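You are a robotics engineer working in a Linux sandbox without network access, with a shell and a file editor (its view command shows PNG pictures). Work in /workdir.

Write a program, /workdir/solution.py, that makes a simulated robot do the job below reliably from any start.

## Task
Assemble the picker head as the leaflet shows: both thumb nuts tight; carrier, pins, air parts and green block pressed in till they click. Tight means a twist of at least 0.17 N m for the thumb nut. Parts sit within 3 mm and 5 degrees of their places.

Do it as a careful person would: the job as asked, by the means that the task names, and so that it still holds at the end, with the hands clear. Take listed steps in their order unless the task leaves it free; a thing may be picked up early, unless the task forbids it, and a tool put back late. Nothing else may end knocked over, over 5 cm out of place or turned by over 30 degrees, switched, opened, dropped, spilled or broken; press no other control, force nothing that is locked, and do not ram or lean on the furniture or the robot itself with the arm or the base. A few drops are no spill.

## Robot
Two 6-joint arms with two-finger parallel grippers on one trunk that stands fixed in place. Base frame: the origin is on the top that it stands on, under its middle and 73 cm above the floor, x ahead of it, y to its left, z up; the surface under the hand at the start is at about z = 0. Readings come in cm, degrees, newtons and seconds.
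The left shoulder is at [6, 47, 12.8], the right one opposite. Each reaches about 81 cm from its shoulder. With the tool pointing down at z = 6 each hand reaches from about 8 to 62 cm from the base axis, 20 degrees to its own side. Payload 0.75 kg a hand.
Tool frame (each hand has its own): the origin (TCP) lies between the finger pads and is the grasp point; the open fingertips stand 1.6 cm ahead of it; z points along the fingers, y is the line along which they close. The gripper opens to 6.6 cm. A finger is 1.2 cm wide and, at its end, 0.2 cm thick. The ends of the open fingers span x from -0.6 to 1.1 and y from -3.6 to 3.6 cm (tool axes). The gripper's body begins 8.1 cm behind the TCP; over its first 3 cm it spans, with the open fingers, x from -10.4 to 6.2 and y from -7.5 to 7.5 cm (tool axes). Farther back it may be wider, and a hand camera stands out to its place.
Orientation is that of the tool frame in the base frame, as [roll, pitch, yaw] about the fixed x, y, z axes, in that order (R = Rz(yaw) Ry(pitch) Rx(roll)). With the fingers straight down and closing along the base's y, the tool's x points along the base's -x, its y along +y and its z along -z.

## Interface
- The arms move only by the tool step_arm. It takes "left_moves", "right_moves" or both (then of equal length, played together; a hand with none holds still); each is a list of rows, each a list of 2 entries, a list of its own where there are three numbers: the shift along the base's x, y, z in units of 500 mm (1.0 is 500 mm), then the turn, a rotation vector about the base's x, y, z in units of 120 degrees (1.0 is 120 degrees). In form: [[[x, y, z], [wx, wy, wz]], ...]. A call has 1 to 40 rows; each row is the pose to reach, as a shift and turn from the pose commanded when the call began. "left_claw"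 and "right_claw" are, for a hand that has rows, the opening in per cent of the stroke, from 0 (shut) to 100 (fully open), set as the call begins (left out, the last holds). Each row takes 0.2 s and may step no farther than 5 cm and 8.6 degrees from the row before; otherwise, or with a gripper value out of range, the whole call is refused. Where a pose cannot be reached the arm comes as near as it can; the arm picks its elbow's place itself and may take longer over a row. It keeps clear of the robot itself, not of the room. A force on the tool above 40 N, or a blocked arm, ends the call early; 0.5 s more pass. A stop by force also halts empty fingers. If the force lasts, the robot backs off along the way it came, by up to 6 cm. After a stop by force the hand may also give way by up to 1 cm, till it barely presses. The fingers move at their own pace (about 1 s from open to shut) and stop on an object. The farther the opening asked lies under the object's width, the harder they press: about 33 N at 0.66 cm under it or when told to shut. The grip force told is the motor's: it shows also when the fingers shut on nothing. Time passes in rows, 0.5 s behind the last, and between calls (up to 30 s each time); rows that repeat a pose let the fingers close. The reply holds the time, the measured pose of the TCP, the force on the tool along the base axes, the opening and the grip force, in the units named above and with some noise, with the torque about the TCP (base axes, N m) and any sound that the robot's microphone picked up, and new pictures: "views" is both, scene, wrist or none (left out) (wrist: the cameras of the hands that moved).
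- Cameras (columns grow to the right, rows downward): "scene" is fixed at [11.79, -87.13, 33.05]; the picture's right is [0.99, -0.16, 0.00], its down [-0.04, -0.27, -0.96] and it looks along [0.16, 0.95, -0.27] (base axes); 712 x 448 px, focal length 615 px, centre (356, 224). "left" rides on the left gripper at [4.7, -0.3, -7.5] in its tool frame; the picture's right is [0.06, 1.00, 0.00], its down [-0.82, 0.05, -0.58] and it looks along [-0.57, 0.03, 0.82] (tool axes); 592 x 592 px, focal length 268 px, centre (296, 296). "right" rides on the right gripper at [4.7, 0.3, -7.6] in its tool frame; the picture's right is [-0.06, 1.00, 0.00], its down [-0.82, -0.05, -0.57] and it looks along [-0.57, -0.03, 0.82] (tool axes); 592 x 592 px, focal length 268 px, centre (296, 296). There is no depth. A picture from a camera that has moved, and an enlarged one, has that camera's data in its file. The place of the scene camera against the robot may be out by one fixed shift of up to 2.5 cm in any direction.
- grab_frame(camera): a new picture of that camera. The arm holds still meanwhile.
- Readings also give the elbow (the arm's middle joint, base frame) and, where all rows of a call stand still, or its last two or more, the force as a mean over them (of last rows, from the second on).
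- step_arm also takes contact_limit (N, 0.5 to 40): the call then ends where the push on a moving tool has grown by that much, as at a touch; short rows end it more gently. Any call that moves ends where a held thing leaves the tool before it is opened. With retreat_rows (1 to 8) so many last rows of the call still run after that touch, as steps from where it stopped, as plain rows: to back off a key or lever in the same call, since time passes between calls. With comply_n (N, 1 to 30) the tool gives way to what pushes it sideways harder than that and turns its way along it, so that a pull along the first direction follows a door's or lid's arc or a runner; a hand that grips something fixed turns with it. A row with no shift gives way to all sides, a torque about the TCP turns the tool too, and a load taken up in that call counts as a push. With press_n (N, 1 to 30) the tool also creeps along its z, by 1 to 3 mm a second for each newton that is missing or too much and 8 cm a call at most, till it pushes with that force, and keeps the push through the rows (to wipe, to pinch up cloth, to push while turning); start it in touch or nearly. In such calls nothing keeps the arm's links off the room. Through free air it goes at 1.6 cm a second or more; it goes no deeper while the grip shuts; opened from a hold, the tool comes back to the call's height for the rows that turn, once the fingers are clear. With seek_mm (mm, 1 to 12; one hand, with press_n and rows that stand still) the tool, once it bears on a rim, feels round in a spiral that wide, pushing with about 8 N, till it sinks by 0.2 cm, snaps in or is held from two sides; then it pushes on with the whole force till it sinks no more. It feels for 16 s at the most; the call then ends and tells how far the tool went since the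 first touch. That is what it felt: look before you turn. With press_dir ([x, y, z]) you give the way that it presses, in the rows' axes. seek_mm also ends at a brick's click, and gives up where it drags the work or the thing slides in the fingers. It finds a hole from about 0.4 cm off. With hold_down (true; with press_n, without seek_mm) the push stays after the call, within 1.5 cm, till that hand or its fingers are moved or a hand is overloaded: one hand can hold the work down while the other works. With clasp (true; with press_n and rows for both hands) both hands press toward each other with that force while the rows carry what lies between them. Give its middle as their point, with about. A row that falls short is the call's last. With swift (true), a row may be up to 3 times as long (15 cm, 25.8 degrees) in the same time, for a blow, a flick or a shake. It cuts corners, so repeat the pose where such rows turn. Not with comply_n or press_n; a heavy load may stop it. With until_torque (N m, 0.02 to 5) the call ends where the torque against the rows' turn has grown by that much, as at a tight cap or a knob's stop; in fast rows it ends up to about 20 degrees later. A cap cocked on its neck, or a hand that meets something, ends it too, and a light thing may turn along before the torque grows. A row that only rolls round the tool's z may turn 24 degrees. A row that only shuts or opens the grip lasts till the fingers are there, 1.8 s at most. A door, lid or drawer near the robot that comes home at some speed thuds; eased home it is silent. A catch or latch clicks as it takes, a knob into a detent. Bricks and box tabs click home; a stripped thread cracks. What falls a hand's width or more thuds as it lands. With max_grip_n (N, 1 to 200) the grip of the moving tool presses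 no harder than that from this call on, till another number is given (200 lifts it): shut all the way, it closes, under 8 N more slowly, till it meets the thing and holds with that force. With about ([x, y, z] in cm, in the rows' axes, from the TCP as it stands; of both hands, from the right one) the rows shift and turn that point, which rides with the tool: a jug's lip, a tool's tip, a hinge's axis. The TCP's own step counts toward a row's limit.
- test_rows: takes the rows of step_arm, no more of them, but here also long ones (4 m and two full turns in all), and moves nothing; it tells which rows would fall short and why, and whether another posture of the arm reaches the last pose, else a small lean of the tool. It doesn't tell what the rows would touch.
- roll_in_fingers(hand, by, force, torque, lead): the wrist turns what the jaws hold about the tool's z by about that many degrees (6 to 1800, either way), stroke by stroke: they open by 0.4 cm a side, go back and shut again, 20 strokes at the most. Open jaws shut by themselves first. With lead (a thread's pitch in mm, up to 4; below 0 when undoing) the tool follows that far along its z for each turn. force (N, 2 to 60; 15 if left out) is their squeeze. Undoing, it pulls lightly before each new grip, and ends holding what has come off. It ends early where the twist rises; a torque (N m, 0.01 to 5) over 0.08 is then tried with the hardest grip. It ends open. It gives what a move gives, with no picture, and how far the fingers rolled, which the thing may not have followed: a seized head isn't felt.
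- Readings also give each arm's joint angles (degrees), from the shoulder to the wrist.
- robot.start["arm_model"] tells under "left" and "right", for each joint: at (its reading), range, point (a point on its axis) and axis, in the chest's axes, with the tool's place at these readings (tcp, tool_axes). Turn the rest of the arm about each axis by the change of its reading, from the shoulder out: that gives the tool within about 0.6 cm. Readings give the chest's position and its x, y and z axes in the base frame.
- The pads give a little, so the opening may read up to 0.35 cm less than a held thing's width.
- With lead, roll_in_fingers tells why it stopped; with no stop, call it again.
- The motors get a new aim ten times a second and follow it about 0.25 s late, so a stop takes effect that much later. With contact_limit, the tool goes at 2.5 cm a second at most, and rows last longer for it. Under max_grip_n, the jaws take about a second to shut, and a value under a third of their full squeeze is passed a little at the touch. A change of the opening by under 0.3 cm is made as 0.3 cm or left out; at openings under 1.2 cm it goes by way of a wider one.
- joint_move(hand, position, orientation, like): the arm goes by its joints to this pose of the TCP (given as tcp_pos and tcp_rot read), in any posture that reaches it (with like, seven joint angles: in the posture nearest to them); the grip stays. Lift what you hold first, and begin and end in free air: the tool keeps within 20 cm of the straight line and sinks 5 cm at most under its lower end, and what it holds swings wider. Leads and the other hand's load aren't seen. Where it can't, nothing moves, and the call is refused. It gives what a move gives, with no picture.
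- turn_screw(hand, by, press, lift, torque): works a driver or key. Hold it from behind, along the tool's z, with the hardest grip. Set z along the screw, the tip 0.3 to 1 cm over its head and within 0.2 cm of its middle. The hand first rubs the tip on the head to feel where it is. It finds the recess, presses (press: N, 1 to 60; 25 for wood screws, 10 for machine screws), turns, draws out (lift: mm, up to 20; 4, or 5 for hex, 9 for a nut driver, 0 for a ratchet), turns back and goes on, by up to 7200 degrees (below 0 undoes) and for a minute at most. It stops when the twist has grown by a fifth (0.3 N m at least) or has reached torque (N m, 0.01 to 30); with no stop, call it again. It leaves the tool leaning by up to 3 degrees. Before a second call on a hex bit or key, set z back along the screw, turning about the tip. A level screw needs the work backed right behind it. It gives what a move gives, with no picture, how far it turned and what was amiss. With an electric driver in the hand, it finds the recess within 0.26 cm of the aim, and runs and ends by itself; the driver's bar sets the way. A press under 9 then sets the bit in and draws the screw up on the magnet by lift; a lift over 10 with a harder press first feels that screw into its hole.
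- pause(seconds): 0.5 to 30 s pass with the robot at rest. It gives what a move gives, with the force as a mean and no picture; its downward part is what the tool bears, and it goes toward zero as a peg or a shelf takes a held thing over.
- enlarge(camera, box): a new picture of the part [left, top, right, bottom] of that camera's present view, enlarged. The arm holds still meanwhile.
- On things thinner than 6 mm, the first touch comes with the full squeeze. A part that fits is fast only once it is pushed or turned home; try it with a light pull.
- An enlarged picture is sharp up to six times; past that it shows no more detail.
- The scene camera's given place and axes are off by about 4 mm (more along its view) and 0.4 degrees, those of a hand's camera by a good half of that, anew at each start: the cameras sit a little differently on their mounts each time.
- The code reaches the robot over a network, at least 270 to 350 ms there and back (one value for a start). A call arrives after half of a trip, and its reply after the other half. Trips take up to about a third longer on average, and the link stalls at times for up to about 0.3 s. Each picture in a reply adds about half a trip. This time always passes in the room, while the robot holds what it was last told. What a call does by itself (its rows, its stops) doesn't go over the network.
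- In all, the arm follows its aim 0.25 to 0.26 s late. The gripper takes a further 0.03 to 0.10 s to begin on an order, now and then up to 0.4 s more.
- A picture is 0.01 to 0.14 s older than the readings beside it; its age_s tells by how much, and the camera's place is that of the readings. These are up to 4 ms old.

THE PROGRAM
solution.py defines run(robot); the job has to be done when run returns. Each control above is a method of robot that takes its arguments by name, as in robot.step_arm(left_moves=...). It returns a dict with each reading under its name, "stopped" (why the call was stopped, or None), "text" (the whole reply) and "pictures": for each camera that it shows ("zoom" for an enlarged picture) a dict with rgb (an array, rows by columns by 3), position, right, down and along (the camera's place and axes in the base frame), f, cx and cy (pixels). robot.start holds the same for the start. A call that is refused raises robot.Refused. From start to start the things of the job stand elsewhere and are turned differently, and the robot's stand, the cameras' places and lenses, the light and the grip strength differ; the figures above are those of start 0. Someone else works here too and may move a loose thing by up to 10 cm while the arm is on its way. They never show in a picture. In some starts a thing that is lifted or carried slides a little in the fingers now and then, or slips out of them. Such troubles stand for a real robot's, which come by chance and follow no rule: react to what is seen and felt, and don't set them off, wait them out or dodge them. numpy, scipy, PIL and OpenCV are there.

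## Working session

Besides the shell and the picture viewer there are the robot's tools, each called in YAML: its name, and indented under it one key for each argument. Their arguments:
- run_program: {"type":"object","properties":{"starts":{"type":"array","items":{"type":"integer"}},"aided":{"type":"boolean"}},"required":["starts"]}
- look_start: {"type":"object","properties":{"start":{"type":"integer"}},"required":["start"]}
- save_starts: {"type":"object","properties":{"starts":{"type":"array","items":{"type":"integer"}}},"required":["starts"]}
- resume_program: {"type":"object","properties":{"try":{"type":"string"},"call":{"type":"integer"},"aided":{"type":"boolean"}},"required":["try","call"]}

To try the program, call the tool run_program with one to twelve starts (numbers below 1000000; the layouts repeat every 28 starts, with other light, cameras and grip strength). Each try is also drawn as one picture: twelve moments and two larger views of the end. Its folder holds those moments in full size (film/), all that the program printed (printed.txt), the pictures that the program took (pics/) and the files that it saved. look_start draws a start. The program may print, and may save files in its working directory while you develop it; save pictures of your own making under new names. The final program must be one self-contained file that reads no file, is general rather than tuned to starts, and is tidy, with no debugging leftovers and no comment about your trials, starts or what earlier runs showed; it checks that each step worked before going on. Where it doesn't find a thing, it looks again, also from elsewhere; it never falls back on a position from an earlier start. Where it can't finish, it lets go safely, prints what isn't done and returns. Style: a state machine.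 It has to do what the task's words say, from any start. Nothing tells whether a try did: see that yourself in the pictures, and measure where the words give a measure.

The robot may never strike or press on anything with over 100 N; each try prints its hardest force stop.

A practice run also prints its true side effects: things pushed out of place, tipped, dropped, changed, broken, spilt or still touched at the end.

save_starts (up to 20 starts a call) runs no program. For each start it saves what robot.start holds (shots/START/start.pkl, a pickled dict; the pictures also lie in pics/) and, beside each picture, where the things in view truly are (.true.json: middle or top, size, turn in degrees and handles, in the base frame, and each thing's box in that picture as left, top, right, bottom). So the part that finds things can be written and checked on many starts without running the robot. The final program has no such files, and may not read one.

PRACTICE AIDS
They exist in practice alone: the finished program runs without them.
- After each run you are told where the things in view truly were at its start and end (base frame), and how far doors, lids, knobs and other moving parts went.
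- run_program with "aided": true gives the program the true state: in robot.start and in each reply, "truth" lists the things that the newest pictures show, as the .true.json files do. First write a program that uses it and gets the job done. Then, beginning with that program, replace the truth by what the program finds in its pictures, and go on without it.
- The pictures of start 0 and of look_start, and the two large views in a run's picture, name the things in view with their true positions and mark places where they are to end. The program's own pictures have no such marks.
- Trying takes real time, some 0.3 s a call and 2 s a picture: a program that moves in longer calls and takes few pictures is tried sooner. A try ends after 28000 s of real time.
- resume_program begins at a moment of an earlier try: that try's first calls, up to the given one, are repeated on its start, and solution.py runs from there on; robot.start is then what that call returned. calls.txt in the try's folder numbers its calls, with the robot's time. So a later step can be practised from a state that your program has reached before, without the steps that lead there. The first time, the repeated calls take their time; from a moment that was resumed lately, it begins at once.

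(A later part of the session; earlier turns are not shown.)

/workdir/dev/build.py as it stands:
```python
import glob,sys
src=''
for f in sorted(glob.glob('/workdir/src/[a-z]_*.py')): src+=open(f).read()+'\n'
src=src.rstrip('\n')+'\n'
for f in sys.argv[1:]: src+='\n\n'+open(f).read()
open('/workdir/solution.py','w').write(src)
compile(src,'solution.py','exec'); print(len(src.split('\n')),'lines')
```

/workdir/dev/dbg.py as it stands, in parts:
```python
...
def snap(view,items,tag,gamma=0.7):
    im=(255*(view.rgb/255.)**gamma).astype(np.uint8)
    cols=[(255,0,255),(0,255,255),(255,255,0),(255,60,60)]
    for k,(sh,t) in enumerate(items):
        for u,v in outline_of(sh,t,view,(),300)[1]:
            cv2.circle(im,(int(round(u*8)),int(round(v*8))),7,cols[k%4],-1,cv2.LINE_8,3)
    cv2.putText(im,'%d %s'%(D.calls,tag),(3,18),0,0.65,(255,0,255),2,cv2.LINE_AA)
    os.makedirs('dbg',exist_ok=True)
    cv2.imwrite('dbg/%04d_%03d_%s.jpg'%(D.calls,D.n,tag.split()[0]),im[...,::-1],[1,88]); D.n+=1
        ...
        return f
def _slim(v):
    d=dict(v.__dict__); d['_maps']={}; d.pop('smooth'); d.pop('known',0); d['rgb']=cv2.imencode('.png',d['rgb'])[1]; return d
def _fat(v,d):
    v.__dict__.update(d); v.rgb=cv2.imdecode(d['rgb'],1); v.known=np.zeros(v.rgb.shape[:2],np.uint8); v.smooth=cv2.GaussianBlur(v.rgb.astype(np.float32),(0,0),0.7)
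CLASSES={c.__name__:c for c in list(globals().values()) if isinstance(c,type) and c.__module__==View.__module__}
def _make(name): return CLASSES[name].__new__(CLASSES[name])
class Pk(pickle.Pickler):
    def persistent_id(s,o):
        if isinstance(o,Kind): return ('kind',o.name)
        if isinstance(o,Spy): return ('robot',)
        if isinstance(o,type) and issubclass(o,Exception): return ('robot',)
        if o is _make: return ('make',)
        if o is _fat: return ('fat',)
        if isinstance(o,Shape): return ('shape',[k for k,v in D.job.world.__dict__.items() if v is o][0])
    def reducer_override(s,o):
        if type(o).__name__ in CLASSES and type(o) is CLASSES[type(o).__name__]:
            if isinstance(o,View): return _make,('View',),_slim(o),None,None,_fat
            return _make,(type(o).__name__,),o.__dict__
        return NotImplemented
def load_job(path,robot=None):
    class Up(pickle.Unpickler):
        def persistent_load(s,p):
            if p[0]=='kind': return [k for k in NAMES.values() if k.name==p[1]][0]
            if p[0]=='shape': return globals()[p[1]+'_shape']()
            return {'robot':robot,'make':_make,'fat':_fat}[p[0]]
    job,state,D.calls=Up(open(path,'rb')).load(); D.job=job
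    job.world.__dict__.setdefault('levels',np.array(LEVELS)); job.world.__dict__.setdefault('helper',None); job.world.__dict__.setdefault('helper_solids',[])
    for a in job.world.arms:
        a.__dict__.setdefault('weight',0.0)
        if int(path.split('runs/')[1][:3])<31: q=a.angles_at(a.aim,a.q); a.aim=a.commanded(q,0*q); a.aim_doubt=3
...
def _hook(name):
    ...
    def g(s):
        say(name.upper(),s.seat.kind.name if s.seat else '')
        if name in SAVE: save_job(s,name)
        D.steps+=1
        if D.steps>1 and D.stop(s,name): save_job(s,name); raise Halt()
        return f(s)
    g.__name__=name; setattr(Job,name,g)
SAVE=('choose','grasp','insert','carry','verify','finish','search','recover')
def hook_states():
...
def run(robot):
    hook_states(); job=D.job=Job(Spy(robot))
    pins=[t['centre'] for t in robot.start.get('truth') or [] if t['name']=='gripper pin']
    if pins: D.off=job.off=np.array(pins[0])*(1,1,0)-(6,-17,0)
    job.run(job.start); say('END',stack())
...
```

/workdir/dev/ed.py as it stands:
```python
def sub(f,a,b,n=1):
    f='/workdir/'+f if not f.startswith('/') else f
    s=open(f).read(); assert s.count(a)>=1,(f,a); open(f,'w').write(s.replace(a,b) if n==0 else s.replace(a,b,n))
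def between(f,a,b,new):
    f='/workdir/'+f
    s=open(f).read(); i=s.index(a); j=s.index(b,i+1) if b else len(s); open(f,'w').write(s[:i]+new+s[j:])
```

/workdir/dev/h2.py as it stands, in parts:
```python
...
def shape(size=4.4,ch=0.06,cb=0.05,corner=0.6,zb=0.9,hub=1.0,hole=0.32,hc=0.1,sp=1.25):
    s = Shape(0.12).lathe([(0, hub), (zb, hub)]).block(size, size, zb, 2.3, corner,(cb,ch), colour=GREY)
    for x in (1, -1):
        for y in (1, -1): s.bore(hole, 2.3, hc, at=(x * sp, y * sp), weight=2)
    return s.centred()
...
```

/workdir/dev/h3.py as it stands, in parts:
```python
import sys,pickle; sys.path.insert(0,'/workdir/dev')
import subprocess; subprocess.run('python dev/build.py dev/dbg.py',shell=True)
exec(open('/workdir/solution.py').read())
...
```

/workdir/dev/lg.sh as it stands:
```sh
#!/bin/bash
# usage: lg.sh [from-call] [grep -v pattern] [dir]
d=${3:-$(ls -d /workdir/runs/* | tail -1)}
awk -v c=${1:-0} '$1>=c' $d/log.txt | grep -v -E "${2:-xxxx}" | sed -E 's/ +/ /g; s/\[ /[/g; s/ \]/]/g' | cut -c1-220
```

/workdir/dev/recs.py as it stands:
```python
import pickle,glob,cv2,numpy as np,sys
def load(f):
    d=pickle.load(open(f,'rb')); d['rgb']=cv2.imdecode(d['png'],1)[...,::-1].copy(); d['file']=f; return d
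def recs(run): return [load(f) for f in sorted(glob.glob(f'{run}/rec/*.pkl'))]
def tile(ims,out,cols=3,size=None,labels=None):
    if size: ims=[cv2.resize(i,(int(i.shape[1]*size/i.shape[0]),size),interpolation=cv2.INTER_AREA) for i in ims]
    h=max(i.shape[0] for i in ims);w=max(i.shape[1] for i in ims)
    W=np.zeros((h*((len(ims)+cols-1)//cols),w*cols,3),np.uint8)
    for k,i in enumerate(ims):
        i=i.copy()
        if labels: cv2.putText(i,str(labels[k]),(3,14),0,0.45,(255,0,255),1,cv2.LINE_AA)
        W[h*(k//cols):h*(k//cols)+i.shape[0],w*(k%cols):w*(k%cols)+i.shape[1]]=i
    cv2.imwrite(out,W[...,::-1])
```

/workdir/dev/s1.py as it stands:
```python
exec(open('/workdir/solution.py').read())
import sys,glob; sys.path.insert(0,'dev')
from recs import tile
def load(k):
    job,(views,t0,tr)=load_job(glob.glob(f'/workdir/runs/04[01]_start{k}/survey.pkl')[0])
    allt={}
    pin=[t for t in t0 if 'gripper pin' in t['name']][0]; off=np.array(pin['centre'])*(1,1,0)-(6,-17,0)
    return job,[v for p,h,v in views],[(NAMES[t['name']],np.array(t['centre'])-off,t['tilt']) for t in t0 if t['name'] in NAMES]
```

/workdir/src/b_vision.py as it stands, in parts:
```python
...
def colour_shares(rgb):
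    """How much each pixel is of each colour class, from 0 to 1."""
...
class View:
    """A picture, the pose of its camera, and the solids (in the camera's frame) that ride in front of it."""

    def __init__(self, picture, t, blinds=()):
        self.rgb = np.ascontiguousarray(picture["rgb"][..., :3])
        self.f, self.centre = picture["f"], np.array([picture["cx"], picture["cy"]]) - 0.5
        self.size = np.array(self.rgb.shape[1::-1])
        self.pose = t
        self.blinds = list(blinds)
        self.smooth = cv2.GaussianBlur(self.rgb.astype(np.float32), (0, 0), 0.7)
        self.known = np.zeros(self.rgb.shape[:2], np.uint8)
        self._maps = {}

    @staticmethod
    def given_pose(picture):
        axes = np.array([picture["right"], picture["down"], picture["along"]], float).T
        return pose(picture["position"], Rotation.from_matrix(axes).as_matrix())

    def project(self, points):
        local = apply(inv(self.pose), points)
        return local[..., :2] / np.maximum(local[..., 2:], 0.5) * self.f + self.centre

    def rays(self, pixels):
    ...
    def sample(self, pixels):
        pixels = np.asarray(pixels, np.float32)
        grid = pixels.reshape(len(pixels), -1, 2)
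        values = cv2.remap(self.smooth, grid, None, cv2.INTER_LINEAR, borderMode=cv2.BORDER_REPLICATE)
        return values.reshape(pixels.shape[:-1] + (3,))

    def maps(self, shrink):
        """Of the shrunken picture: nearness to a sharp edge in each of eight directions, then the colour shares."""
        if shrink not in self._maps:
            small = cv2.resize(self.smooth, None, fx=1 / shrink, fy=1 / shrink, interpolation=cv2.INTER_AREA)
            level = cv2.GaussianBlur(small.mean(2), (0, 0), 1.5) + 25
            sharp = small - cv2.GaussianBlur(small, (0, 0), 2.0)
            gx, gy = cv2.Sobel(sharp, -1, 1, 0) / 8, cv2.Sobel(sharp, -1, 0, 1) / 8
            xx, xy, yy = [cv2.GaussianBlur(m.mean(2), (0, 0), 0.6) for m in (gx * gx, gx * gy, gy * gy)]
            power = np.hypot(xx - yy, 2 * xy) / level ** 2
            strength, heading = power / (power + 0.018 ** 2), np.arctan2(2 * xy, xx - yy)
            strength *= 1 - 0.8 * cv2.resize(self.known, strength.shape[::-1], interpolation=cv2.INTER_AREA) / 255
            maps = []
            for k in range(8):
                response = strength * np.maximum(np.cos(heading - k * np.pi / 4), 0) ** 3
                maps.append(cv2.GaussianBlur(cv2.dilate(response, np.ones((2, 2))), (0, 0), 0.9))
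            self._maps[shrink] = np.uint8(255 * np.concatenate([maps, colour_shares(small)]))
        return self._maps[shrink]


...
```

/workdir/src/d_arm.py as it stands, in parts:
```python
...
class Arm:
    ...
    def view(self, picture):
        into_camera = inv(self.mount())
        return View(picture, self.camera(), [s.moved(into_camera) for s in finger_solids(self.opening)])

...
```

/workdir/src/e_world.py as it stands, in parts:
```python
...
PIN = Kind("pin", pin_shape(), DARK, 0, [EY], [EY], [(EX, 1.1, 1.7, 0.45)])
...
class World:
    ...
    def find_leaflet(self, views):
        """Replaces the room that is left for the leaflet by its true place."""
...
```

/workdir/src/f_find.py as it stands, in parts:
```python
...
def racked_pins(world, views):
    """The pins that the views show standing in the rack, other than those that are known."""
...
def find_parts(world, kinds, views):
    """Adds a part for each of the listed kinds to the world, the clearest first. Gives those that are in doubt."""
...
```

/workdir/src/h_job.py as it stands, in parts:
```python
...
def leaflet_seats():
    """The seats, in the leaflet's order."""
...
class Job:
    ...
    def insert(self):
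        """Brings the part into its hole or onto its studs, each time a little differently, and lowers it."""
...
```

```bash
cd /workdir; dev/lg.sh 310 "localise|slide|grip |twist|PLAN|STEADY|ALIGN|CARRY|GRASP|APPROACH|RELEASE|VERIFY" | cut -c1-200
```

```text
 312 0s seated 0.86 miss [0.02 0.05 0.07 -1.58 1.5 0.] TRUE-est [-0.1 0. -0.] tilt 0 yaw -25.0 cpu 0.1
 312 0s CHOOSE spring
 312 0s SEARCH piston
 314 663s sightings piston 0.84[-13.8 -1.5 3.7] 0.62[-15. -1.3 2.3] 0.51[3.2 4.7 8.] 0.45[-0.9 8.9 3.7] cpu 1
 317 672s recognise piston 0.70 [-14.39 -1.7 3.52] z[-0. -0. 1.] x[1. -0.06 -0.] TRUE-est [-0. -0. -0.] tilt 0 yaw 90.0 cpu 0.4
 317 672s agree piston 0.71
 317 672s leg piston left cost 0.1 final 1 pick [-14.57 -1.98 6.02] z[0. 0. -1.] x[0.55 0.83 0.] open 2.7 place [0. -0.33 11.6] z[0. 0. -1.] x[0. 1. 0.] cpu 0.0
 320 677s recognise piston 0.72 [-14.4 -1.69 3.54] z[0. 0. 1.] x[1. -0.07 -0.] TRUE-est [-0. -0. -0.] tilt 0 yaw 90.0 cpu 0.3
 320 677s agree piston 0.80
 320 677s leg piston left cost 0.0 final 1 pick [-14.58 -1.96 6.04] z[-0. -0. -1.] x[0.56 0.83 -0.] open 2.7 place [0. 0.33 11.6] z[0. 0. -1.] x[0. -1. 0.] cpu 0.0
 331 702s held 0.77 change [-0.09 0.03 0.01 -0.67 -0.98 -0.18] cpu 0.1
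 331 702s miss [-0.22 0.07 3.95 1.37 1.06 -0.] TRUE-est [0.02 -0.07 0.05] tilt 1 yaw -56.0
 334 706s held 0.80 change [-0.01 -0. 0.02 -0. 0.11 2.02] cpu 0.2
 334 706s miss [0.12 -0.1 2.17 -0.1 -0.07 -0.] TRUE-est [-0.02 -0.1 0.03] tilt 1 yaw -56.0
 334 706s INSERT piston
 343 721s seated 0.89 miss [-0.04 0.09 -0.05 -0.22 0.09 0.] TRUE-est [0. 0.1 -0.] tilt 0 yaw -56.0 cpu 0.1
 343 721s CHOOSE piston
 343 721s leg end plate left cost 0.2 final 1 pick [-3.11 21.84 3.34] z[-0. -0.01 -1.] x[0. -1. 0.01] open 6.6 place [0. -0.33 10.1] z[0. -0. -1.] x[0. 1. -0.] cpu 0.0
 346 727s recognise end plate 0.87 [-3.1 21.5 2.05] z[-0. 0. 1.] x[1. 0. 0.] TRUE-est [0. -0. -0.] tilt 0 yaw -90.0 cpu 0.4
 346 727s agree end plate 0.79
 346 727s leg end plate left cost 0.0 final 1 pick [-3.11 21.84 3.35] z[0. -0. -1.] x[0. -1. 0.] open 6.6 place [0. -0.33 10.1] z[0. -0. -1.] x[0. 1. -0.] cpu 0.0
 352 741s ! step_arm stopped in row 5 (left hand): the held thing left the tool; the commanded pose is now the measured one | stopped in row 5 (left hand): the held thing left the tool; the commanded 
 352 741s FAILED 1 Trouble('stopped in row 5 (left hand): the held thing left the tool; the commanded pose is now the measured one') -> recover
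 352 741s RECOVER end plate
 355 746s SEARCH end plate
 357 749s sightings end plate 0.93[-3.5 21.6 2.1] 0.42[-0.3 25.5 2.7] 0.39[1.5 20.3 2.3] 0.32[-0.1 32.8 1.9] cpu 1
 360 757s recognise end plate 0.90 [-3.44 21.57 2.07] z[0. -0. 1.] x[1. 0.01 -0.] TRUE-est [-0.1 0. -0.1] tilt 0 yaw -90.0 cpu 0.4
 360 757s agree end plate 0.87
 360 757s leg end plate left cost 0.2 final 1 pick [-3.43 21.24 3.07] z[-0. 0. -1.] x[-0.01 1. 0.] open 6.6 place [0. -0.33 9.8] z[0. 0. -1.] x[0. 1. 0.] cpu 0.0
 364 771s recognise end plate 0.83 [-3.44 21.54 2.04] z[-0. -0.01 1.] x[1. 0.01 0.] TRUE-est [-0.1 0.1 -0.] tilt 0 yaw -90.0 cpu 0.3
 364 771s agree end plate 0.83
 364 771s leg end plate left cost 0.0 final 1 pick [-3.44 21.2 3.34] z[0. 0.01 -1.] x[-0.01 1. 0.01] open 6.6 place [0. -0.33 10.1] z[0. -0. -1.] x[0. 1. -0.] cpu 0.0
 376 795s held 0.84 change [-0.07 0. 0.04 -0.23 -0.47 0.18] cpu 0.1
 376 795s miss [0.04 0.25 6.95 -0.84 -0.37 -0.35] TRUE-est [0.06 0.05 0.05] tilt 1 yaw -90.0
 380 801s held 0.85 change [0. -0. 0. 0.16 -0.02 0.02] cpu 0.2
 380 801s miss [-0.15 -0.03 4.42 0.1 0.31 0.12] TRUE-est [-0.05 0.03 -0.02] tilt 0 yaw -90.0
 380 801s INSERT end plate
 387 811s held 0.82 change [0. -0. 0.01 -0.2 -0.1 0.01] cpu 0.1
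 387 811s miss [0.11 -0.09 3.27 -0.3 -0.47 0.11] TRUE-est [-0.01 -0.01 0.03] tilt 0 yaw -90.0
 390 815s held 0.84 change [0. -0. 0. -0.19 -0.09 0.02] cpu 0.1
 390 815s miss [0.06 -0. 1.38 -0.09 -0.41 0.04] TRUE-est [0.04 0. 0.02] tilt 0 yaw -90.0
 396 824s seated 0.88 miss [0.05 0.02 -0.04 -0.15 0.42 0.25] TRUE-est [0. 0. 0.] tilt 0 yaw -90.0 cpu 0.2
 396 824s CHOOSE end plate
 396 824s leg thumb nut right cost 1.3 final 1 pick [-15.9 -22.55 2.73] z[-0.11 -0.04 -0.99] x[0.92 0.39 -0.12] open 4.0 place [-0.06 -4.6 11.24] z[0.07 0.12 -0.99] x[-0.5 -0.86 -0.14] cpu 0.0
 396 824s leg thumb nut left cost 0.2 final 1 pick [-19.44 11.87 1.85] z[0.02 -0.01 -1.] x[-0.76 0.64 -0.02] open 4.0 place [0. -4.5 11.25] z[0. 0. -1.] x[0. 1. 0.] cpu 0.0
 399 830s recognise thumb nut 0.67 [-19.4 11.84 0.88] z[-0. 0. 1.] x[0.99 0.13 0.] TRUE-est [-0. -0. -0.1] tilt 0 yaw 100.0 cpu 0.6
 399 830s agree thumb nut 0.68
 399 830s leg thumb nut left cost 0.0 final 1 pick [-19.4 11.84 1.93] z[0. -0. -1.] x[-0.79 0.61 -0.] open 4.0 place [0. -4.5 11.25] z[0. 0. -1.] x[0. -1. 0.] cpu 0.0
 408 849s held 0.79 change [-0.09 0.01 0.21 0.21 3.67 0.19] cpu 0.2
 408 849s miss [-0.13 -0.01 4.22 -3.94 -0.44 0.] TRUE-est [0.03 0.01 -0.02] tilt 3 yaw -134.0
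 412 855s held 0.85 change [-0.01 0. 0.02 -0.08 -0.08 -0.15] cpu 0.2
 412 855s miss [0.02 0.06 2.24 -0.37 -0.04 0.] TRUE-est [-0.02 -0.06 -0.04] tilt 1 yaw -134.0
 412 855s INSERT thumb nut
 419 870s SCREW thumb nut
 489 1148s ! step_arm stopped in row 18 (left hand): the torque grew by the amount asked; the commanded pose is now the measured one | stopped in row 18 (left hand): the torque grew by the amount aske
 505 1172s seated 0.86 miss [0.03 -0. -0.1 0.27 0.82 -0.] TRUE-est [0. 0. -0.] tilt 0 yaw 157.0 cpu 0.2
 505 1172s CHOOSE thumb nut
 505 1172s leg thumb nut left cost 2.2 final 1 pick [-16.03 -22.39 2.71] z[0.05 -0.24 -0.97] x[-0.13 0.96 -0.25] open 4.0 place [0. 4.29 11.22] z[0. 0.26 -0.97] x[0. -0.97 -0.26] cpu 0.0
 508 1178s recognise thumb nut 0.84 [-15.97 -22.68 1.59] z[0.01 -0.01 1.] x[0.97 0.24 -0.] TRUE-est [-0. 0.1 0.] tilt 0 yaw -24.0 cpu 1.3
 508 1178s agree thumb nut 0.75
 508 1178s leg thumb nut left cost 2.7 final 1 pick [-15.91 -22.49 2.61] z[-0.08 -0.23 -0.97] x[-0.27 -0.93 0.25] open 4.0 place [0. 4.29 11.22] z[0. 0.26 -0.97] x[0. 0.97 0.26] cpu 0.0
 511 1188s recognise thumb nut 0.75 [-15.98 -22.61 1.7] z[0. -0.01 1.] x[0.99 0.17 0.] TRUE-est [-0. 0. -0.1] tilt 0 yaw -24.0 cpu 1.0
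 511 1188s agree thumb nut 0.83
 511 1188s leg thumb nut left cost 2.2 final 1 pick [-16.01 -22.42 2.73] z[0.04 -0.24 -0.97] x[-0.16 0.96 -0.25] open 4.0 place [0. 4.29 11.22] z[0. 0.26 -0.97] x[0. -0.97 -0.26] cpu 0.0
 514 1197s recognise thumb nut 0.74 [-15.99 -22.61 1.71] z[0.01 -0.01 1.] x[1. 0.1 -0.01] TRUE-est [-0. 0. -0.1] tilt 0 yaw -24.0 cpu 1.1
 514 1197s agree thumb nut 0.73
 514 1197s leg thumb nut left cost 2.1 final 1 pick [-16. -22.42 2.73] z[0.02 -0.24 -0.97] x[-0.1 0.96 -0.25] open 4.0 place [0. 4.29 11.22] z[0. 0.26 -0.97] x[0. -0.97 -0.26] cpu 0.0
 526 1225s held 0.88 change [-0.04 0.01 0.11 0.92 -0.28 3.72] cpu 0.3
 526 1225s miss [-0.12 -0.07 4.04 -0.02 0.08 0.] TRUE-est [0.02 -0.03 0.06] tilt 1 yaw 151.0
 529 1229s held 0.90 change [-0.01 0. 0.01 -0.11 -0.17 -0.] cpu 0.3
 529 1229s miss [0.18 -0.02 2.23 -0.39 -0.32 -0.] TRUE-est [0.02 -0.08 -0.03] tilt 0 yaw 151.0
 529 1229s INSERT thumb nut
 533 1238s SCREW thumb nut
 597 1505s ! step_arm stopped in row 10 (left hand): the torque grew by the amount asked; the commanded pose is now the measured one | stopped in row 10 (left hand): the torque grew by the amount aske
 612 1526s seated 0.86 miss [0.02 0. -0.08 0.01 0.97 -0.] TRUE-est [0. 0. -0.] tilt 0 yaw 138.0 cpu 0.2
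 612 1526s CHOOSE thumb nut
 612 1526s leg pin carrier right cost 1.8 final 1 pick [-7.7 -23.11 3.21] z[0.34 0.16 -0.93] x[0.84 0.4 0.37] open 5.9 place [0. -0.67 13.3] z[0. 0.38 -0.92] x[0. 0.92 0.38] cpu 0.0
 617 1543s recognise pin carrier 0.85 [-7.1 -22.84 1.99] z[0.01 0.01 1.] x[0.9 0.43 -0.01] TRUE-est [0. 0. 0.] tilt 0 yaw -65.0 cpu 1.0
 617 1543s agree pin carrier 0.86
 617 1543s leg pin carrier right cost 1.6 final 1 pick [-7.7 -23.12 3.19] z[0.34 0.16 -0.93] x[0.84 0.4 0.38] open 5.9 place [0. -0.67 13.3] z[0. 0.38 -0.92] x[0. 0.92 0.38] cpu 0.0
 627 1570s held 0.84 change [0.05 0. 0.02 -0.4 0.12 0.05] cpu 0.3
 627 1570s miss [-0.11 0.07 3.76 0.07 -0.46 0.04] TRUE-est [-0.09 0.03 -0.06] tilt 0 yaw 0.0
 631 1576s held 0.84 change [-0. -0. -0.01 0.14 -0.29 0.13] cpu 0.3
 631 1576s miss [-0.02 0.08 1.89 -0.06 0.5 0.02] TRUE-est [-0.08 0.02 0.01] tilt 1 yaw 0.0
 631 1576s INSERT pin carrier
 636 1587s PRESS pin carrier
 637 1588s push 4 miss [-0.07 -0.16 0.8 -0.06 -0.09 0.23] F [-2. -3. -2.] TRUE-est [-0.03 0.06 -0.] tilt 1 yaw 0.0
 638 1590s push 8 miss [-0.08 -0.17 0.79 -0.16 -0.09 0.23] F [-7. -12. -3.] TRUE-est [-0.02 0.07 0.01] tilt 0 yaw 0.0
 639 1592s push 12 miss [-0.04 -0.16 0.66 -0.35 -0.18 0.08] F [-1. -1. 5.] TRUE-est [-0.06 0.06 -0.06] tilt 0 yaw 0.0
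 640 1593s push 16 miss [0.01 -0.05 0.43 -0.05 -0.28 -0.02] F [-0. -0. 10.] TRUE-est [-0.01 0.05 -0.03] tilt 1 yaw 0.0
 641 1595s ! step_arm None | heard: snap
 641 1595s push 20 miss [-0.03 -0.12 -0.08 -0.55 -0.01 -0.] F [2. 5. 14.] TRUE-est [-0.07 0.02 -0.02] tilt 0 yaw 0.0
 647 1602s seated 0.89 miss [0.01 -0.01 -0.07 0.26 0.86 0.01] TRUE-est [0. 0. -0.1] tilt 0 yaw 0.0 cpu 0.2
 647 1602s CHOOSE pin carrier
 652 1617s host 0.89 [0.02 0.01 -0.03 0.12 0.18 -0.14] TRUE-est [-0. -0. -0.1] tilt 0 yaw 0.0
 657 1625s host 0.90 [0.02 -0. -0.02 0.19 -0.32 0.24] TRUE-est [-0. 0. -0.1] tilt 0 yaw 0.0
 657 1625s leg pin right cost 1.4 final 1 pick [5.93 -17.28 4.15] z[0.13 0.48 -0.87] x[-0.22 -0.84 -0.5] open 2.6 place [1.11 0.99 15.23] z[0.25 0.44 -0.86] x[-0.43 -0.75 -0.5] cpu 0.0
 657 1625s leg pin right cost 1.4 final 1 pick [5.93 -20.28 4.15] z[0.13 0.48 -0.87] x[-0.22 -0.84 -0.5] open 2.6 place [1.11 0.99 15.23] z[0.25 0.44 -0.86] x[-0.43 -0.75 -0.5] cpu 0.0
 657 1625s leg pin right cost 1.4 final 1 pick [5.93 -23.28 4.15] z[0.13 0.48 -0.87] x[-0.22 -0.84 -0.5] open 2.6 place [1.11 0.99 15.23] z[0.25 0.44 -0.86] x[-0.43 -0.75 -0.5] cpu 0.0
 657 1625s leg pin right cost 1.4 final 1 pick [5.72 -26.07 4.15] z[0.48 0.13 -0.87] x[-0.84 -0.22 -0.5] open 2.6 place [1.11 0.99 15.23] z[0.25 0.44 -0.86] x[-0.43 -0.75 -0.5] cpu 0.0
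 660 1631s agree pin 0.90
 660 1631s leg pin right cost 1.2 final 1 pick [5.93 -17.28 4.15] z[0.13 0.48 -0.87] x[-0.22 -0.84 -0.5] open 2.6 place [1.11 0.99 15.23] z[0.25 0.44 -0.86] x[-0.43 -0.75 -0.5] cpu 0.0
 670 1651s held 0.87 change [-0.14 -0. -0.09 -3.71 2.91 -6.87] cpu 0.3
 670 1651s host 0.87 [0.01 -0.03 0.04 0.38 -0.47 0.28] TRUE-est [-0. 0. -0.] tilt 0 yaw 0.0
 670 1651s miss [0.07 -0.08 4.2 -2.71 1.12 -0.01] TRUE-est [-0. 0.07 -0.09] tilt 1 yaw -104.0
 674 1656s held 0.87 change [0.05 -0. 0.09 0.31 0.05 0.87] cpu 0.3
 674 1656s host 0.86 [0.01 -0.05 0.05 0.26 -0.46 0.2] TRUE-est [-0. 0.1 -0.] tilt 0 yaw 0.0
 674 1656s miss [0.04 -0.13 1.35 -0.1 0.24 0.] TRUE-est [-0.08 0.03 -0.04] tilt 3 yaw -107.0
 674 1656s INSERT pin
 680 1670s PRESS pin
 681 1671s push 4 miss [-0.03 0.03 0.49 0.23 -0.25 0.] F [1. 2. 8.] TRUE-est [-0.01 -0.02 -0.08] tilt 3 yaw -107.0
 682 1673s push 8 miss [0. 0.02 0.31 0.09 -0.07 0.] F [-1. -2. 12.] TRUE-est [-0.04 -0.01 -0.1] tilt 3 yaw -107.0
 683 1675s ! step_arm None | heard: snap
 683 1675s push 12 miss [-0. 0.06 -0.1 -0.16 0.08 -0.] F [0. 1. 17.] TRUE-est [-0.04 -0.05 -0.09] tilt 2 yaw -107.0
 689 1682s seated 0.87 miss [-0.02 -0.02 -0.12 0.86 0.24 0.01] TRUE-est [-0. 0. -0.1] tilt 1 yaw -107.0 cpu 0.2
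 689 1682s CHOOSE pin
 691 1682s host 0.90 [0.03 0. -0.03 0.14 -0.19 0.2] TRUE-est [-0. -0. -0.1] tilt 0 yaw 0.0
 691 1682s leg pin right cost 1.3 final 1 pick [6. -20.29 4.15] z[0. 0.5 -0.87] x[0. -0.87 -0.5] open 2.6 place [-1.31 0.96 15.21] z[0.13 0.49 -0.86] x[-0.22 -0.84 -0.5] cpu 0.0
 691 1682s leg pin right cost 1.3 final 1 pick [6. -23.29 4.15] z[0. 0.5 -0.87] x[0. -0.87 -0.5] open 2.6 place [-1.31 0.96 15.21] z[0.13 0.49 -0.86] x[-0.22 -0.84 -0.5] cpu 0.0
 691 1682s leg pin right cost 1.3 final 1 pick [6. -26.29 4.15] z[0. 0.5 -0.87] x[0. -0.87 -0.5] open 2.6 place [-1.31 0.96 15.21] z[0.13 0.49 -0.86] x[-0.22 -0.84 -0.5] cpu 0.0
 694 1690s agree pin 0.88
 694 1690s leg pin right cost 1.1 final 1 pick [6. -20.29 4.15] z[0. 0.5 -0.87] x[0. -0.87 -0.5] open 2.6 place [-1.31 0.96 15.21] z[0.13 0.49 -0.86] x[-0.22 -0.84 -0.5] cpu 0.0
 704 1710s held 0.81 change [-0.07 0. -0.1 0.23 2.96 0.35] cpu 0.3
 704 1710s host 0.82 [0.04 -0.04 -0.02 0.23 -0.09 0.11] TRUE-est [-0. 0. -0.1] tilt 0 yaw 0.0
 704 1710s miss [-0.11 0.02 3.71 -3.13 0.63 -0.] TRUE-est [-0.07 0.09 -0.12] tilt 0 yaw -77.0
 707 1713s held 0.84 change [0. -0.01 -0. 1.01 -0.24 0.76] cpu 0.3
 707 1713s host 0.86 [0.05 -0.06 -0.01 0.14 -0.05 0.18] TRUE-est [-0. 0.1 -0.1] tilt 0 yaw 0.0
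 707 1713s miss [-0.05 -0.02 1.57 0.15 -0.47 -0.] TRUE-est [-0.04 0.03 -0.09] tilt 3 yaw -77.0
 707 1713s INSERT pin
 709 1719s PRESS pin
 710 1721s push 4 miss [-0.04 0. 0.49 -0.24 0.34 0.] F [-8. -14. 3.] TRUE-est [-0.06 0.11 -0.11] tilt 1 yaw -73.0
 711 1723s ! step_arm None | heard: snap
 711 1723s push 8 miss [-0. 0.08 0.03 -0.23 0.33 0.] F [-2. -3. 12.] TRUE-est [0.01 0.04 -0.05] tilt 1 yaw -73.0
 717 1730s seated 0.89 miss [-0. 0.01 0.06 -0.53 0.37 0.] TRUE-est [0. 0.1 -0.] tilt 1 yaw -73.0 cpu 0.1
 717 1730s CHOOSE pin
 719 1730s host 0.87 [0.04 -0.01 -0.03 -0.19 -0.07 0.07] TRUE-est [-0. 0. -0.1] tilt 0 yaw 0.0
 719 1730s leg pin right cost 1.2 final 1 pick [6. -23.14 4.18] z[0. 0.38 -0.92] x[0. -0.92 -0.38] open 2.6 place [1.22 -1.36 15.24] z[0.19 0.33 -0.92] x[-0.46 -0.8 -0.38] cpu 0.0
 719 1730s leg pin right cost 1.2 final 1 pick [6. -26.14 4.18] z[0. 0.38 -0.92] x[0. -0.92 -0.38] open 2.6 place [1.22 -1.36 15.24] z[0.19 0.33 -0.92] x[-0.46 -0.8 -0.38] cpu 0.0
 722 1736s agree pin 0.89
 722 1736s leg pin right cost 1.0 final 1 pick [6. -23.14 4.18] z[0. 0.38 -0.92] x[0. -0.92 -0.38] open 2.6 place [1.22 -1.36 15.24] z[0.19 0.33 -0.92] x[-0.46 -0.8 -0.38] cpu 0.0
 731 1754s held 0.80 change [-0.07 -0.01 -0.06 0.1 0.81 0.76] cpu 0.3
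 731 1754s host 0.84 [0.04 -0.05 -0. -0.04 -0.15 0.17] TRUE-est [-0. 0.1 -0.1] tilt 0 yaw 0.0
 731 1754s miss [0.06 0.1 4.52 -0.53 0.56 -0.] TRUE-est [-0.05 0.09 -0.05] tilt 0 yaw -120.0
 735 1760s held 0.82 change [0. 0. 0.01 -1.13 -0.41 -2.55] cpu 0.2
 735 1760s host 0.83 [0.03 -0.06 -0.02 -0.03 -0.12 0.25] TRUE-est [-0. 0.1 -0.1] tilt 0 yaw 0.0
 735 1760s miss [-0.1 -0.07 1.72 0.22 -0.41 0.] TRUE-est [-0.08 0.07 -0.03] tilt 1 yaw -120.0
 735 1760s INSERT pin
 737 1765s PRESS pin
 738 1767s push 4 miss [-0.22 -0.2 0.97 -0.11 0.21 -0.] F [-7. -12. -6.] TRUE-est [-0.06 0. -0.08] tilt 1 yaw -120.0
 739 1768s push 8 miss [-0.13 -0.17 0.99 -0.01 0.15 -0.] F [1. 2. 3.] TRUE-est [-0.04 -0.03 -0.1] tilt 1 yaw -120.0
 740 1770s push 12 miss [-0.1 -0.15 0.78 -0.48 0.33 -0.] F [-9. -17. -2.] TRUE-est [-0.08 0.06 -0.09] tilt 0 yaw -120.0
 741 1772s push 16 miss [-0.09 -0.08 0.34 -0.05 0.06 -0.] F [8. 15. 16.] TRUE-est [0.01 -0.01 -0.05] tilt 4 yaw -119.0
 742 1774s ! step_arm None | heard: snap
 742 1774s push 20 miss [-0.13 -0.09 -0.05 -0.05 0.06 -0.] F [8. 13. 20.] TRUE-est [-0.04 -0. -0.06] tilt 4 yaw -119.0
 748 1780s seated 0.91 miss [-0.05 -0.09 -0.02 2.36 -0.78 0.01] TRUE-est [-0.1 -0.1 -0.1] tilt 3 yaw -119.0 cpu 0.1
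 748 1780s CHOOSE pin
 750 1780s host 0.89 [0.03 -0.01 -0.04 0.78 -0.03 0.14] TRUE-est [-0. 0. -0.1] tilt 1 yaw 0.0
 750 1780s leg pin right cost 0.9 final 1 pick [6. -26.14 4.18] z[0. 0.38 -0.92] x[0. -0.92 -0.38] open 2.6 place [-1.29 -1.43 15.21] z[0.19 0.34 -0.92] x[-0.46 -0.8 -0.39] cpu 0.0
 753 1788s agree pin 0.88
 753 1788s leg pin right cost 0.7 final 1 pick [6. -26.14 4.18] z[0. 0.38 -0.92] x[0. -0.92 -0.38] open 2.6 place [-1.29 -1.43 15.21] z[0.19 0.34 -0.92] x[-0.46 -0.8 -0.39] cpu 0.0
 762 1806s held 0.73 change [-0.06 -0.04 0.04 -1.84 0.79 -2.01] cpu 0.1
 762 1806s host 0.77 [0.03 -0.08 -0.03 0.74 0.07 0.09] TRUE-est [-0. 0.1 -0.1] tilt 1 yaw 0.0
 762 1806s miss [0.08 0.03 3.77 -0.25 1.19 0.02] TRUE-est [-0.07 0.03 0.05] tilt 1 yaw -120.0
 765 1810s held 0.77 change [-0.02 0. 0.04 2.75 0.13 6.63] cpu 0.1
 765 1810s host 0.81 [0.03 -0.07 -0.01 0.59 0.2 0.19] TRUE-est [-0. 0.1 -0.1] tilt 1 yaw 0.0
 765 1810s miss [-0.06 -0.17 1.67 0.35 -0.09 -0.] TRUE-est [-0.13 0.02 0.02] tilt 2 yaw -120.0
 765 1810s INSERT pin
 771 1823s PRESS pin
 772 1824s push 4 miss [-0.07 -0.12 0.8 -0.05 0.13 0.] F [-7. -14. -5.] TRUE-est [-0.12 -0.03 -0.01] tilt 2 yaw -120.0
 773 1826s push 8 miss [-0.07 -0.06 0.62 -0. 0.21 0.] F [-6. -11. -0.] TRUE-est [-0.12 -0.09 0.07] tilt 5 yaw -119.0
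 774 1828s push 12 miss [-0.07 -0.06 0.32 -0. 0.21 0.] F [1. 5. 11.] TRUE-est [-0.12 -0.09 0.07] tilt 5 yaw -119.0
 775 1830s ! step_arm None | heard: snap
 775 1830s push 16 miss [-0.09 -0.04 -0.16 -0.12 0.39 0.] F [5. 11. 17.] TRUE-est [-0.1 -0.11 0.05] tilt 5 yaw -119.0
 781 1837s seated 0.94 miss [-0.08 -0.09 -0.09 2.44 -1.6 -0.02] TRUE-est [-0.1 -0. -0.1] tilt 3 yaw -119.0 cpu 0.2
 781 1837s CHOOSE pin
 781 1837s FINISH 
 783 1837s host 0.90 [0.04 -0.03 -0.05 1.42 -0.18 0.25] TRUE-est [-0. 0. -0.] tilt 1 yaw 0.0
 789 1850s host 0.87 [0.04 0.01 -0.05 0.81 -0.13 -0.13] TRUE-est [-0. -0. -0.] tilt 1 yaw 0.0
 790 1858s END piston [0. 0. 9.1] t0 y-57.0 | plate [0. 0. 8.4] t0 y-90.0 | nut [0. -4.5 9.6] t0 y158.0 | nut [0. 4.5 9.6] t0 y138.0 | carrier [0. 0. 12.] t1 y0.0 | pin [1.2 1.2 14.6] t1 y-107.0 | pin
```

View /workdir/runs/043_start1/film.png

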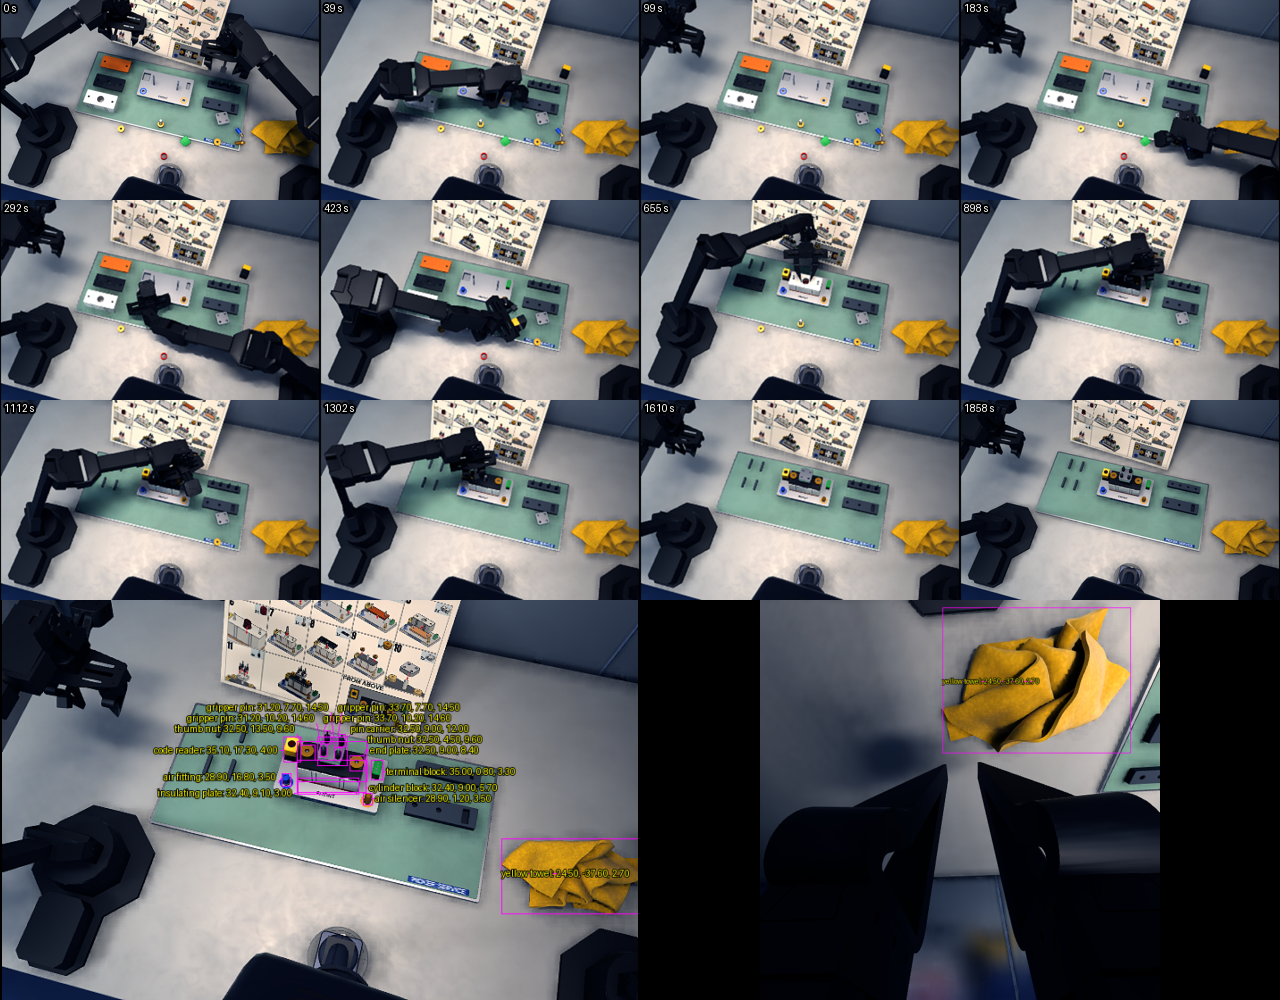

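```bash
cd /workdir; tail -1 runs/043_start1/log.txt | sed -E 's/ +/ /g'; grep twist runs/043_start1/log.txt | sed -E 's/ +/ /g' | cut -c1-60 | awk '$1>480 && $1<505 || $1>590' | tr '\n' ';' | cut -c1-1500; cat > /tmp/p.py <<'EOF'
exec(open('/workdir/dev/s1.py').read())
say=lambda *a:None; snap=lambda *a:None
import cProfile,pstats,resource
job,views,tr=load(3); w=job.world
print('rss',resource.getrusage(0).ru_maxrss/1000)
def f():
    w.find_leaflet(views); w.parts+=racked_pins(w,views); find_parts(w,[s.kind for s in leaflet_seats() if s.kind is not PIN],views)
cProfile.run('f()','/tmp/prof'); print('rss',resource.getrusage(0).ru_maxrss/1000)
pstats.Stats('/tmp/prof').sort_stats('cumtime').print_stats(32)
EOF
python /tmp/p.py | cut -c1-130 | grep -v '^$'
```

```text
 790 1858s END piston [0. 0. 9.1] t0 y-57.0 | plate [0. 0. 8.4] t0 y-90.0 | nut [ 0. -4.5 9.6] t0 y158.0 | nut [0. 4.5 9.6] t0 y138.0 | carrier [ 0. 0. 12.] t1 y0.0 | pin [ 1.2 1.2 14.6] t1 y-107.0 | pin [-1.3 1.2 14.6] t1 y-73.0 | pin [ 1.2 -1.3 14.5] t2 y-119.0 | pin [-1.3 -1.3 14.5] t3 y-119.0
 483 1129s twist 0.03 q6 86 [-0. -4.48 10.82] F [-0. -1. -0.; 494 1159s twist 0.16 q6 -73 [ 0.05 -4.47 10.98] F [-2. 3. 0; 495 1161s twist 0.13 q6 -68 [ 0.04 -4.48 10.99] F [-2. 2. 0; 496 1162s twist 0.21 q6 -65 [ 0.02 -4.48 10.98] F [ 2. -4. ; 497 1163s twist 0.21 q6 -61 [ 0.02 -4.48 10.98] F [-0. 0. -; 498 1164s twist 0.26 q6 -57 [ 0.02 -4.49 10.98] F [-0. 1. -; 499 1166s twist 0.29 q6 -53 [ 0.02 -4.49 10.98] F [-1. 2. 0; 500 1167s twist 0.34 q6 -50 [ 0.02 -4.49 10.98] F [-1. 0. -; 592 1489s twist 0.09 q6 86 [-0.03 4.53 10.76] F [ 2. -3. -0; 602 1514s twist 0.09 q6 -72 [-0.06 4.5 10.78] F [ 2. -2. 2.; 603 1516s twist 0.16 q6 -69 [-0.06 4.51 10.78] F [ 3. -6. 6; 604 1517s twist 0.28 q6 -65 [-0.04 4.52 10.78] F [-0.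 -0. 1; 605 1518s twist 0.29 q6 -61 [-0.02 4.51 10.77] F [ 4. -6. 1; 606 1520s twist 0.30 q6 -57 [-0.01 4.51 10.77] F [-2. -0. -; 607 1521s twist 0.37 q6 -54 [-0. 4.51 10.77] F [-0. 0. 2.] ;
rss 171.66
rss 415.392
Fri Dec 25 04:27:00 2026    /tmp/prof
         44420057 function calls (44122849 primitive calls) in 155.472 seconds
   Ordered by: cumulative time
   List reduced from 357 to 32 due to restriction <32>
   ncalls  tottime  percall  cumtime  percall filename:lineno(function)
        1    0.000    0.000  155.472  155.472 {built-in method builtins.exec}
        1    0.000    0.000  155.472  155.472 <string>:1(<module>)
        1    0.000    0.000  155.472  155.472 /tmp/p.py:6(f)
    124/6    0.004    0.000  155.436   25.906 <string>:2569(g)
        1    0.001    0.001  153.363  153.363 <string>:1493(find_parts)
    32482    0.397    0.000  126.106    0.004 {built-in method builtins.sum}
    45976    3.032    0.000  123.351    0.003 <string>:552(shift_scores)
    45976   14.517    0.000  112.003    0.002 <string>:521(slide_scores)
       11    0.016    0.001  104.964    9.542 <string>:1459(__init__)
14840/12368    0.035    0.000  104.910    0.008 {built-in method builtins.sorted}
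    13319    0.026    0.000  104.626    0.008 <string>:1462(<genexpr>)
    14551    0.611    0.000  104.600    0.007 <string>:1429(matches)
    51444    1.200    0.000   97.210    0.002 <string>:1436(<genexpr>)
    49078    9.296    0.000   56.528    0.001 <string>:378(outline_of)
       76    0.002    0.000   42.724    0.562 <string>:1469(best)
       42    0.004    0.000   41.774    0.995 <string>:1361(recognise)
   725210   21.898    0.000   41.184    0.000 <string>:157(hides)
    96951    4.279    0.000   29.625    0.000 <string>:342(shows)
     2856    0.042    0.000   28.113    0.010 <string>:568(match_on_level)
    10696    0.016    0.000   27.726    0.003 <string>:571(<genexpr>)
    45917    1.712    0.000   21.482    0.000 <string>:485(skin_of)
  3706225   18.256    0.000   18.256    0.000 {method 'reduce' of 'numpy.ufunc' objects}
      108    0.013    0.000   17.160    0.159 <string>:1324(climb)
801610/511034    0.253    0.000   17.123    0.000 {built-in method builtins.max}
     2232    0.006    0.000   16.925    0.008 <string>:1331(<genexpr>)
    46153   15.215    0.000   15.215    0.000 {built-in method numpy._core._multiarray_umath.c_einsum}
      179    0.013    0.000   13.833    0.077 <string>:1350(fit_resting)
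   386255    5.611    0.000   13.511    0.000 <string>:330(project)
      545    0.560    0.001   12.034    0.022 <string>:447(fit_shape)
       42    0.010    0.000    9.573    0.228 <string>:1339(resting_matches)
```

```bash
cd /workdir; grep -n "\.rgb\|\.smooth" src/*.py dev/dbg.py dev/s1.py | cut -c1-150; cat > /tmp/e.py <<'EOF'
import sys; sys.path.insert(0,'/workdir/dev')
from ed import *
between('src/b_vision.py','        self.rgb = np.ascont','    @staticmethod\n    def given_pose','''        rgb = np.float32(picture["rgb"][..., :3])
        self.f, self.centre = picture["f"], np.array([picture["cx"], picture["cy"]]) - 0.5
        self.size = np.array(rgb.shape[1::-1])
        self.pose = t
        self.blinds = list(blinds)
        self.smooth = np.uint16(self.FINE * cv2.GaussianBlur(rgb, (0, 0), 0.7))
        self.known = np.zeros(rgb.shape[:2], np.uint8)
        self._maps = {}

''')
sub('src/b_vision.py','''that ride in front of it."""
''','''that ride in front of it."""

    FINE = np.float32(64)
''')
sub('src/b_vision.py','return values.reshape(pixels.shape[:-1] + (3,))','return values.reshape(pixels.shape[:-1] + (3,)) / self.FINE')
sub('src/b_vision.py','cv2.resize(self.smooth, None, fx=1 / shrink, fy=1 / shrink, interpolation=cv2.INTER_AREA)','cv2.resize(self.smooth, None, fx=1 / shrink, fy=1 / shrink, interpolation=cv2.INTER_AREA) / self.FINE')
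sub('src/b_vision.py','''                maps.append(cv2.GaussianBlur(cv2.dilate(response, np.ones((2, 2))), (0, 0), 0.9))
            self._maps[shrink] = np.uint8(255 * np.concatenate([maps, colour_shares(small)]))''','''                maps.append(np.uint8(255 * cv2.GaussianBlur(cv2.dilate(response, np.ones((2, 2))), (0, 0), 0.9)))
            self._maps[shrink] = np.concatenate([maps, np.uint8(255 * colour_shares(small))])''')
sub('dev/dbg.py','(view.rgb/255.)','(view.smooth/64/255.)')
between('dev/dbg.py','def _slim(v):','CLASSES=','''def _slim(v):
    d=dict(v.__dict__); d['_maps']={}; d.pop('known',0); d['smooth']=cv2.imencode('.png',np.uint8(v.smooth/64+0.5))[1]; return d
def _fat(v,d):
    v.__dict__.update(d)
    v.smooth=np.uint16(64*cv2.GaussianBlur(cv2.imdecode(v.__dict__.pop('rgb'),1).astype(np.float32),(0,0),0.7)) if 'rgb' in d else np.uint16(cv2.imdecode(d['smooth'],1))*64
    v.known=np.zeros(v.smooth.shape[:2],np.uint8)
import fcntl,ctypes,gc,contextlib,resource
@contextlib.contextmanager
def slot():
    while True:
        for k in range(2):
            f=open('/workdir/dev/lock%d'%k,'w')
            try: fcntl.flock(f,fcntl.LOCK_EX|fcntl.LOCK_NB)
            except OSError: f.close(); continue
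            try: yield
            finally: trim(); f.close()
            return
        time.sleep(2)
def trim():
    gc.collect()
    for o in gc.get_objects():
        if type(o) is View: o._maps.clear()
    try: ctypes.CDLL(None).malloc_trim(0)
    except Exception: pass
_fp=find_parts
def find_parts(*a):
    trim()
    with slot(): return _fp(*a)
''')
sub('dev/dbg.py',"        say(name.upper(),s.seat.kind.name if s.seat else '')\n","        say(name.upper(),s.seat.kind.name if s.seat else '',time.strftime('%H:%M') if name=='choose' else '')\n        if name in ('choose','steady'): trim()\n")
sub('dev/dbg.py',"SAVE=('choose','grasp','insert','carry','verify','finish','search','recover')","SAVE=('choose','grasp','insert','verify','finish','search','recover')")
EOF
python /tmp/e.py; python dev/build.py dev/dbg.py; sed -i 's/^cProfile.*/import time; t=time.time(); f(); print(time.time()-t,"rss",resource.getrusage(0).ru_maxrss\/1000,open("\/proc\/self\/statm").read().split()[1],[(p.kind.name,p.pose[:3,3].round(1)) for p in w.parts])/; /^pstats/d' /tmp/p.py; python /tmp/p.py; df -h /workdir | tail -1; du -sh runs/042_start1 runs/043_start1
```

```text
src/b_vision.py:35:        self.rgb = np.ascontiguousarray(picture["rgb"][..., :3])
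src/b_vision.py:37:        self.size = np.array(self.rgb.shape[1::-1])
src/b_vision.py:40:        self.smooth = cv2.GaussianBlur(self.rgb.astype(np.float32), (0, 0), 0.7)
src/b_vision.py:41:        self.known = np.zeros(self.rgb.shape[:2], np.uint8)
src/b_vision.py:75:        values = cv2.remap(self.smooth, grid, None, cv2.INTER_LINEAR, borderMode=cv2.BORDER_REPLICATE)
src/b_vision.py:81:            small = cv2.resize(self.smooth, None, fx=1 / shrink, fy=1 / shrink, interpolation=cv2.INTER_AREA)
dev/dbg.py:6:    im=(255*(view.rgb/255.)**gamma).astype(np.uint8)
dev/dbg.py:32:    v.__dict__.update(d); v.rgb=cv2.imdecode(d['rgb'],1); v.known=np.zeros(v.rgb.shape[:2],np.uint8); v.smooth=cv2.GaussianBlur(v.rgb.as
2672 lines
rss 132.42
144.332421541214 rss 333.26 31679 [('pin', array([  6. , -17. ,   3.5])), ('pin', array([  6. , -20. ,   3.5])), ('pin', array([  6. , -23. ,   3.5])), ('pin', array([  6. , -26. ,   3.5])), ('cylinder block', array([-19.6,  19.8,   2.8])), ('thumb nut', array([-9.2, 13. ,  1.6])), ('piston', array([-23.4,   7.7,   0.9])), ('thumb nut', array([-11.4, -20.8,   1.7])), ('code reader', array([ -6.5, -16.6,   3.4])), ('end plate', array([-3.1, 21.5,  2.1])), ('insulating plate', array([ 5.3, 21.5,  2. ])), ('green block', array([-13.5, -26.4,   1.6])), ('spring', array([-15. ,  12.6,   1.9])), ('pin carrier', array([ 11.1, -11.1,   1.5])), ('air fitting', array([  0.7, -32. ,   1. ])), ('air silencer', array([-10.3, -32. ,   0.9]))]
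/dev/vda        252G  3.2G   78G   4% /
335M	runs/042_start1
137M	runs/043_start1
```

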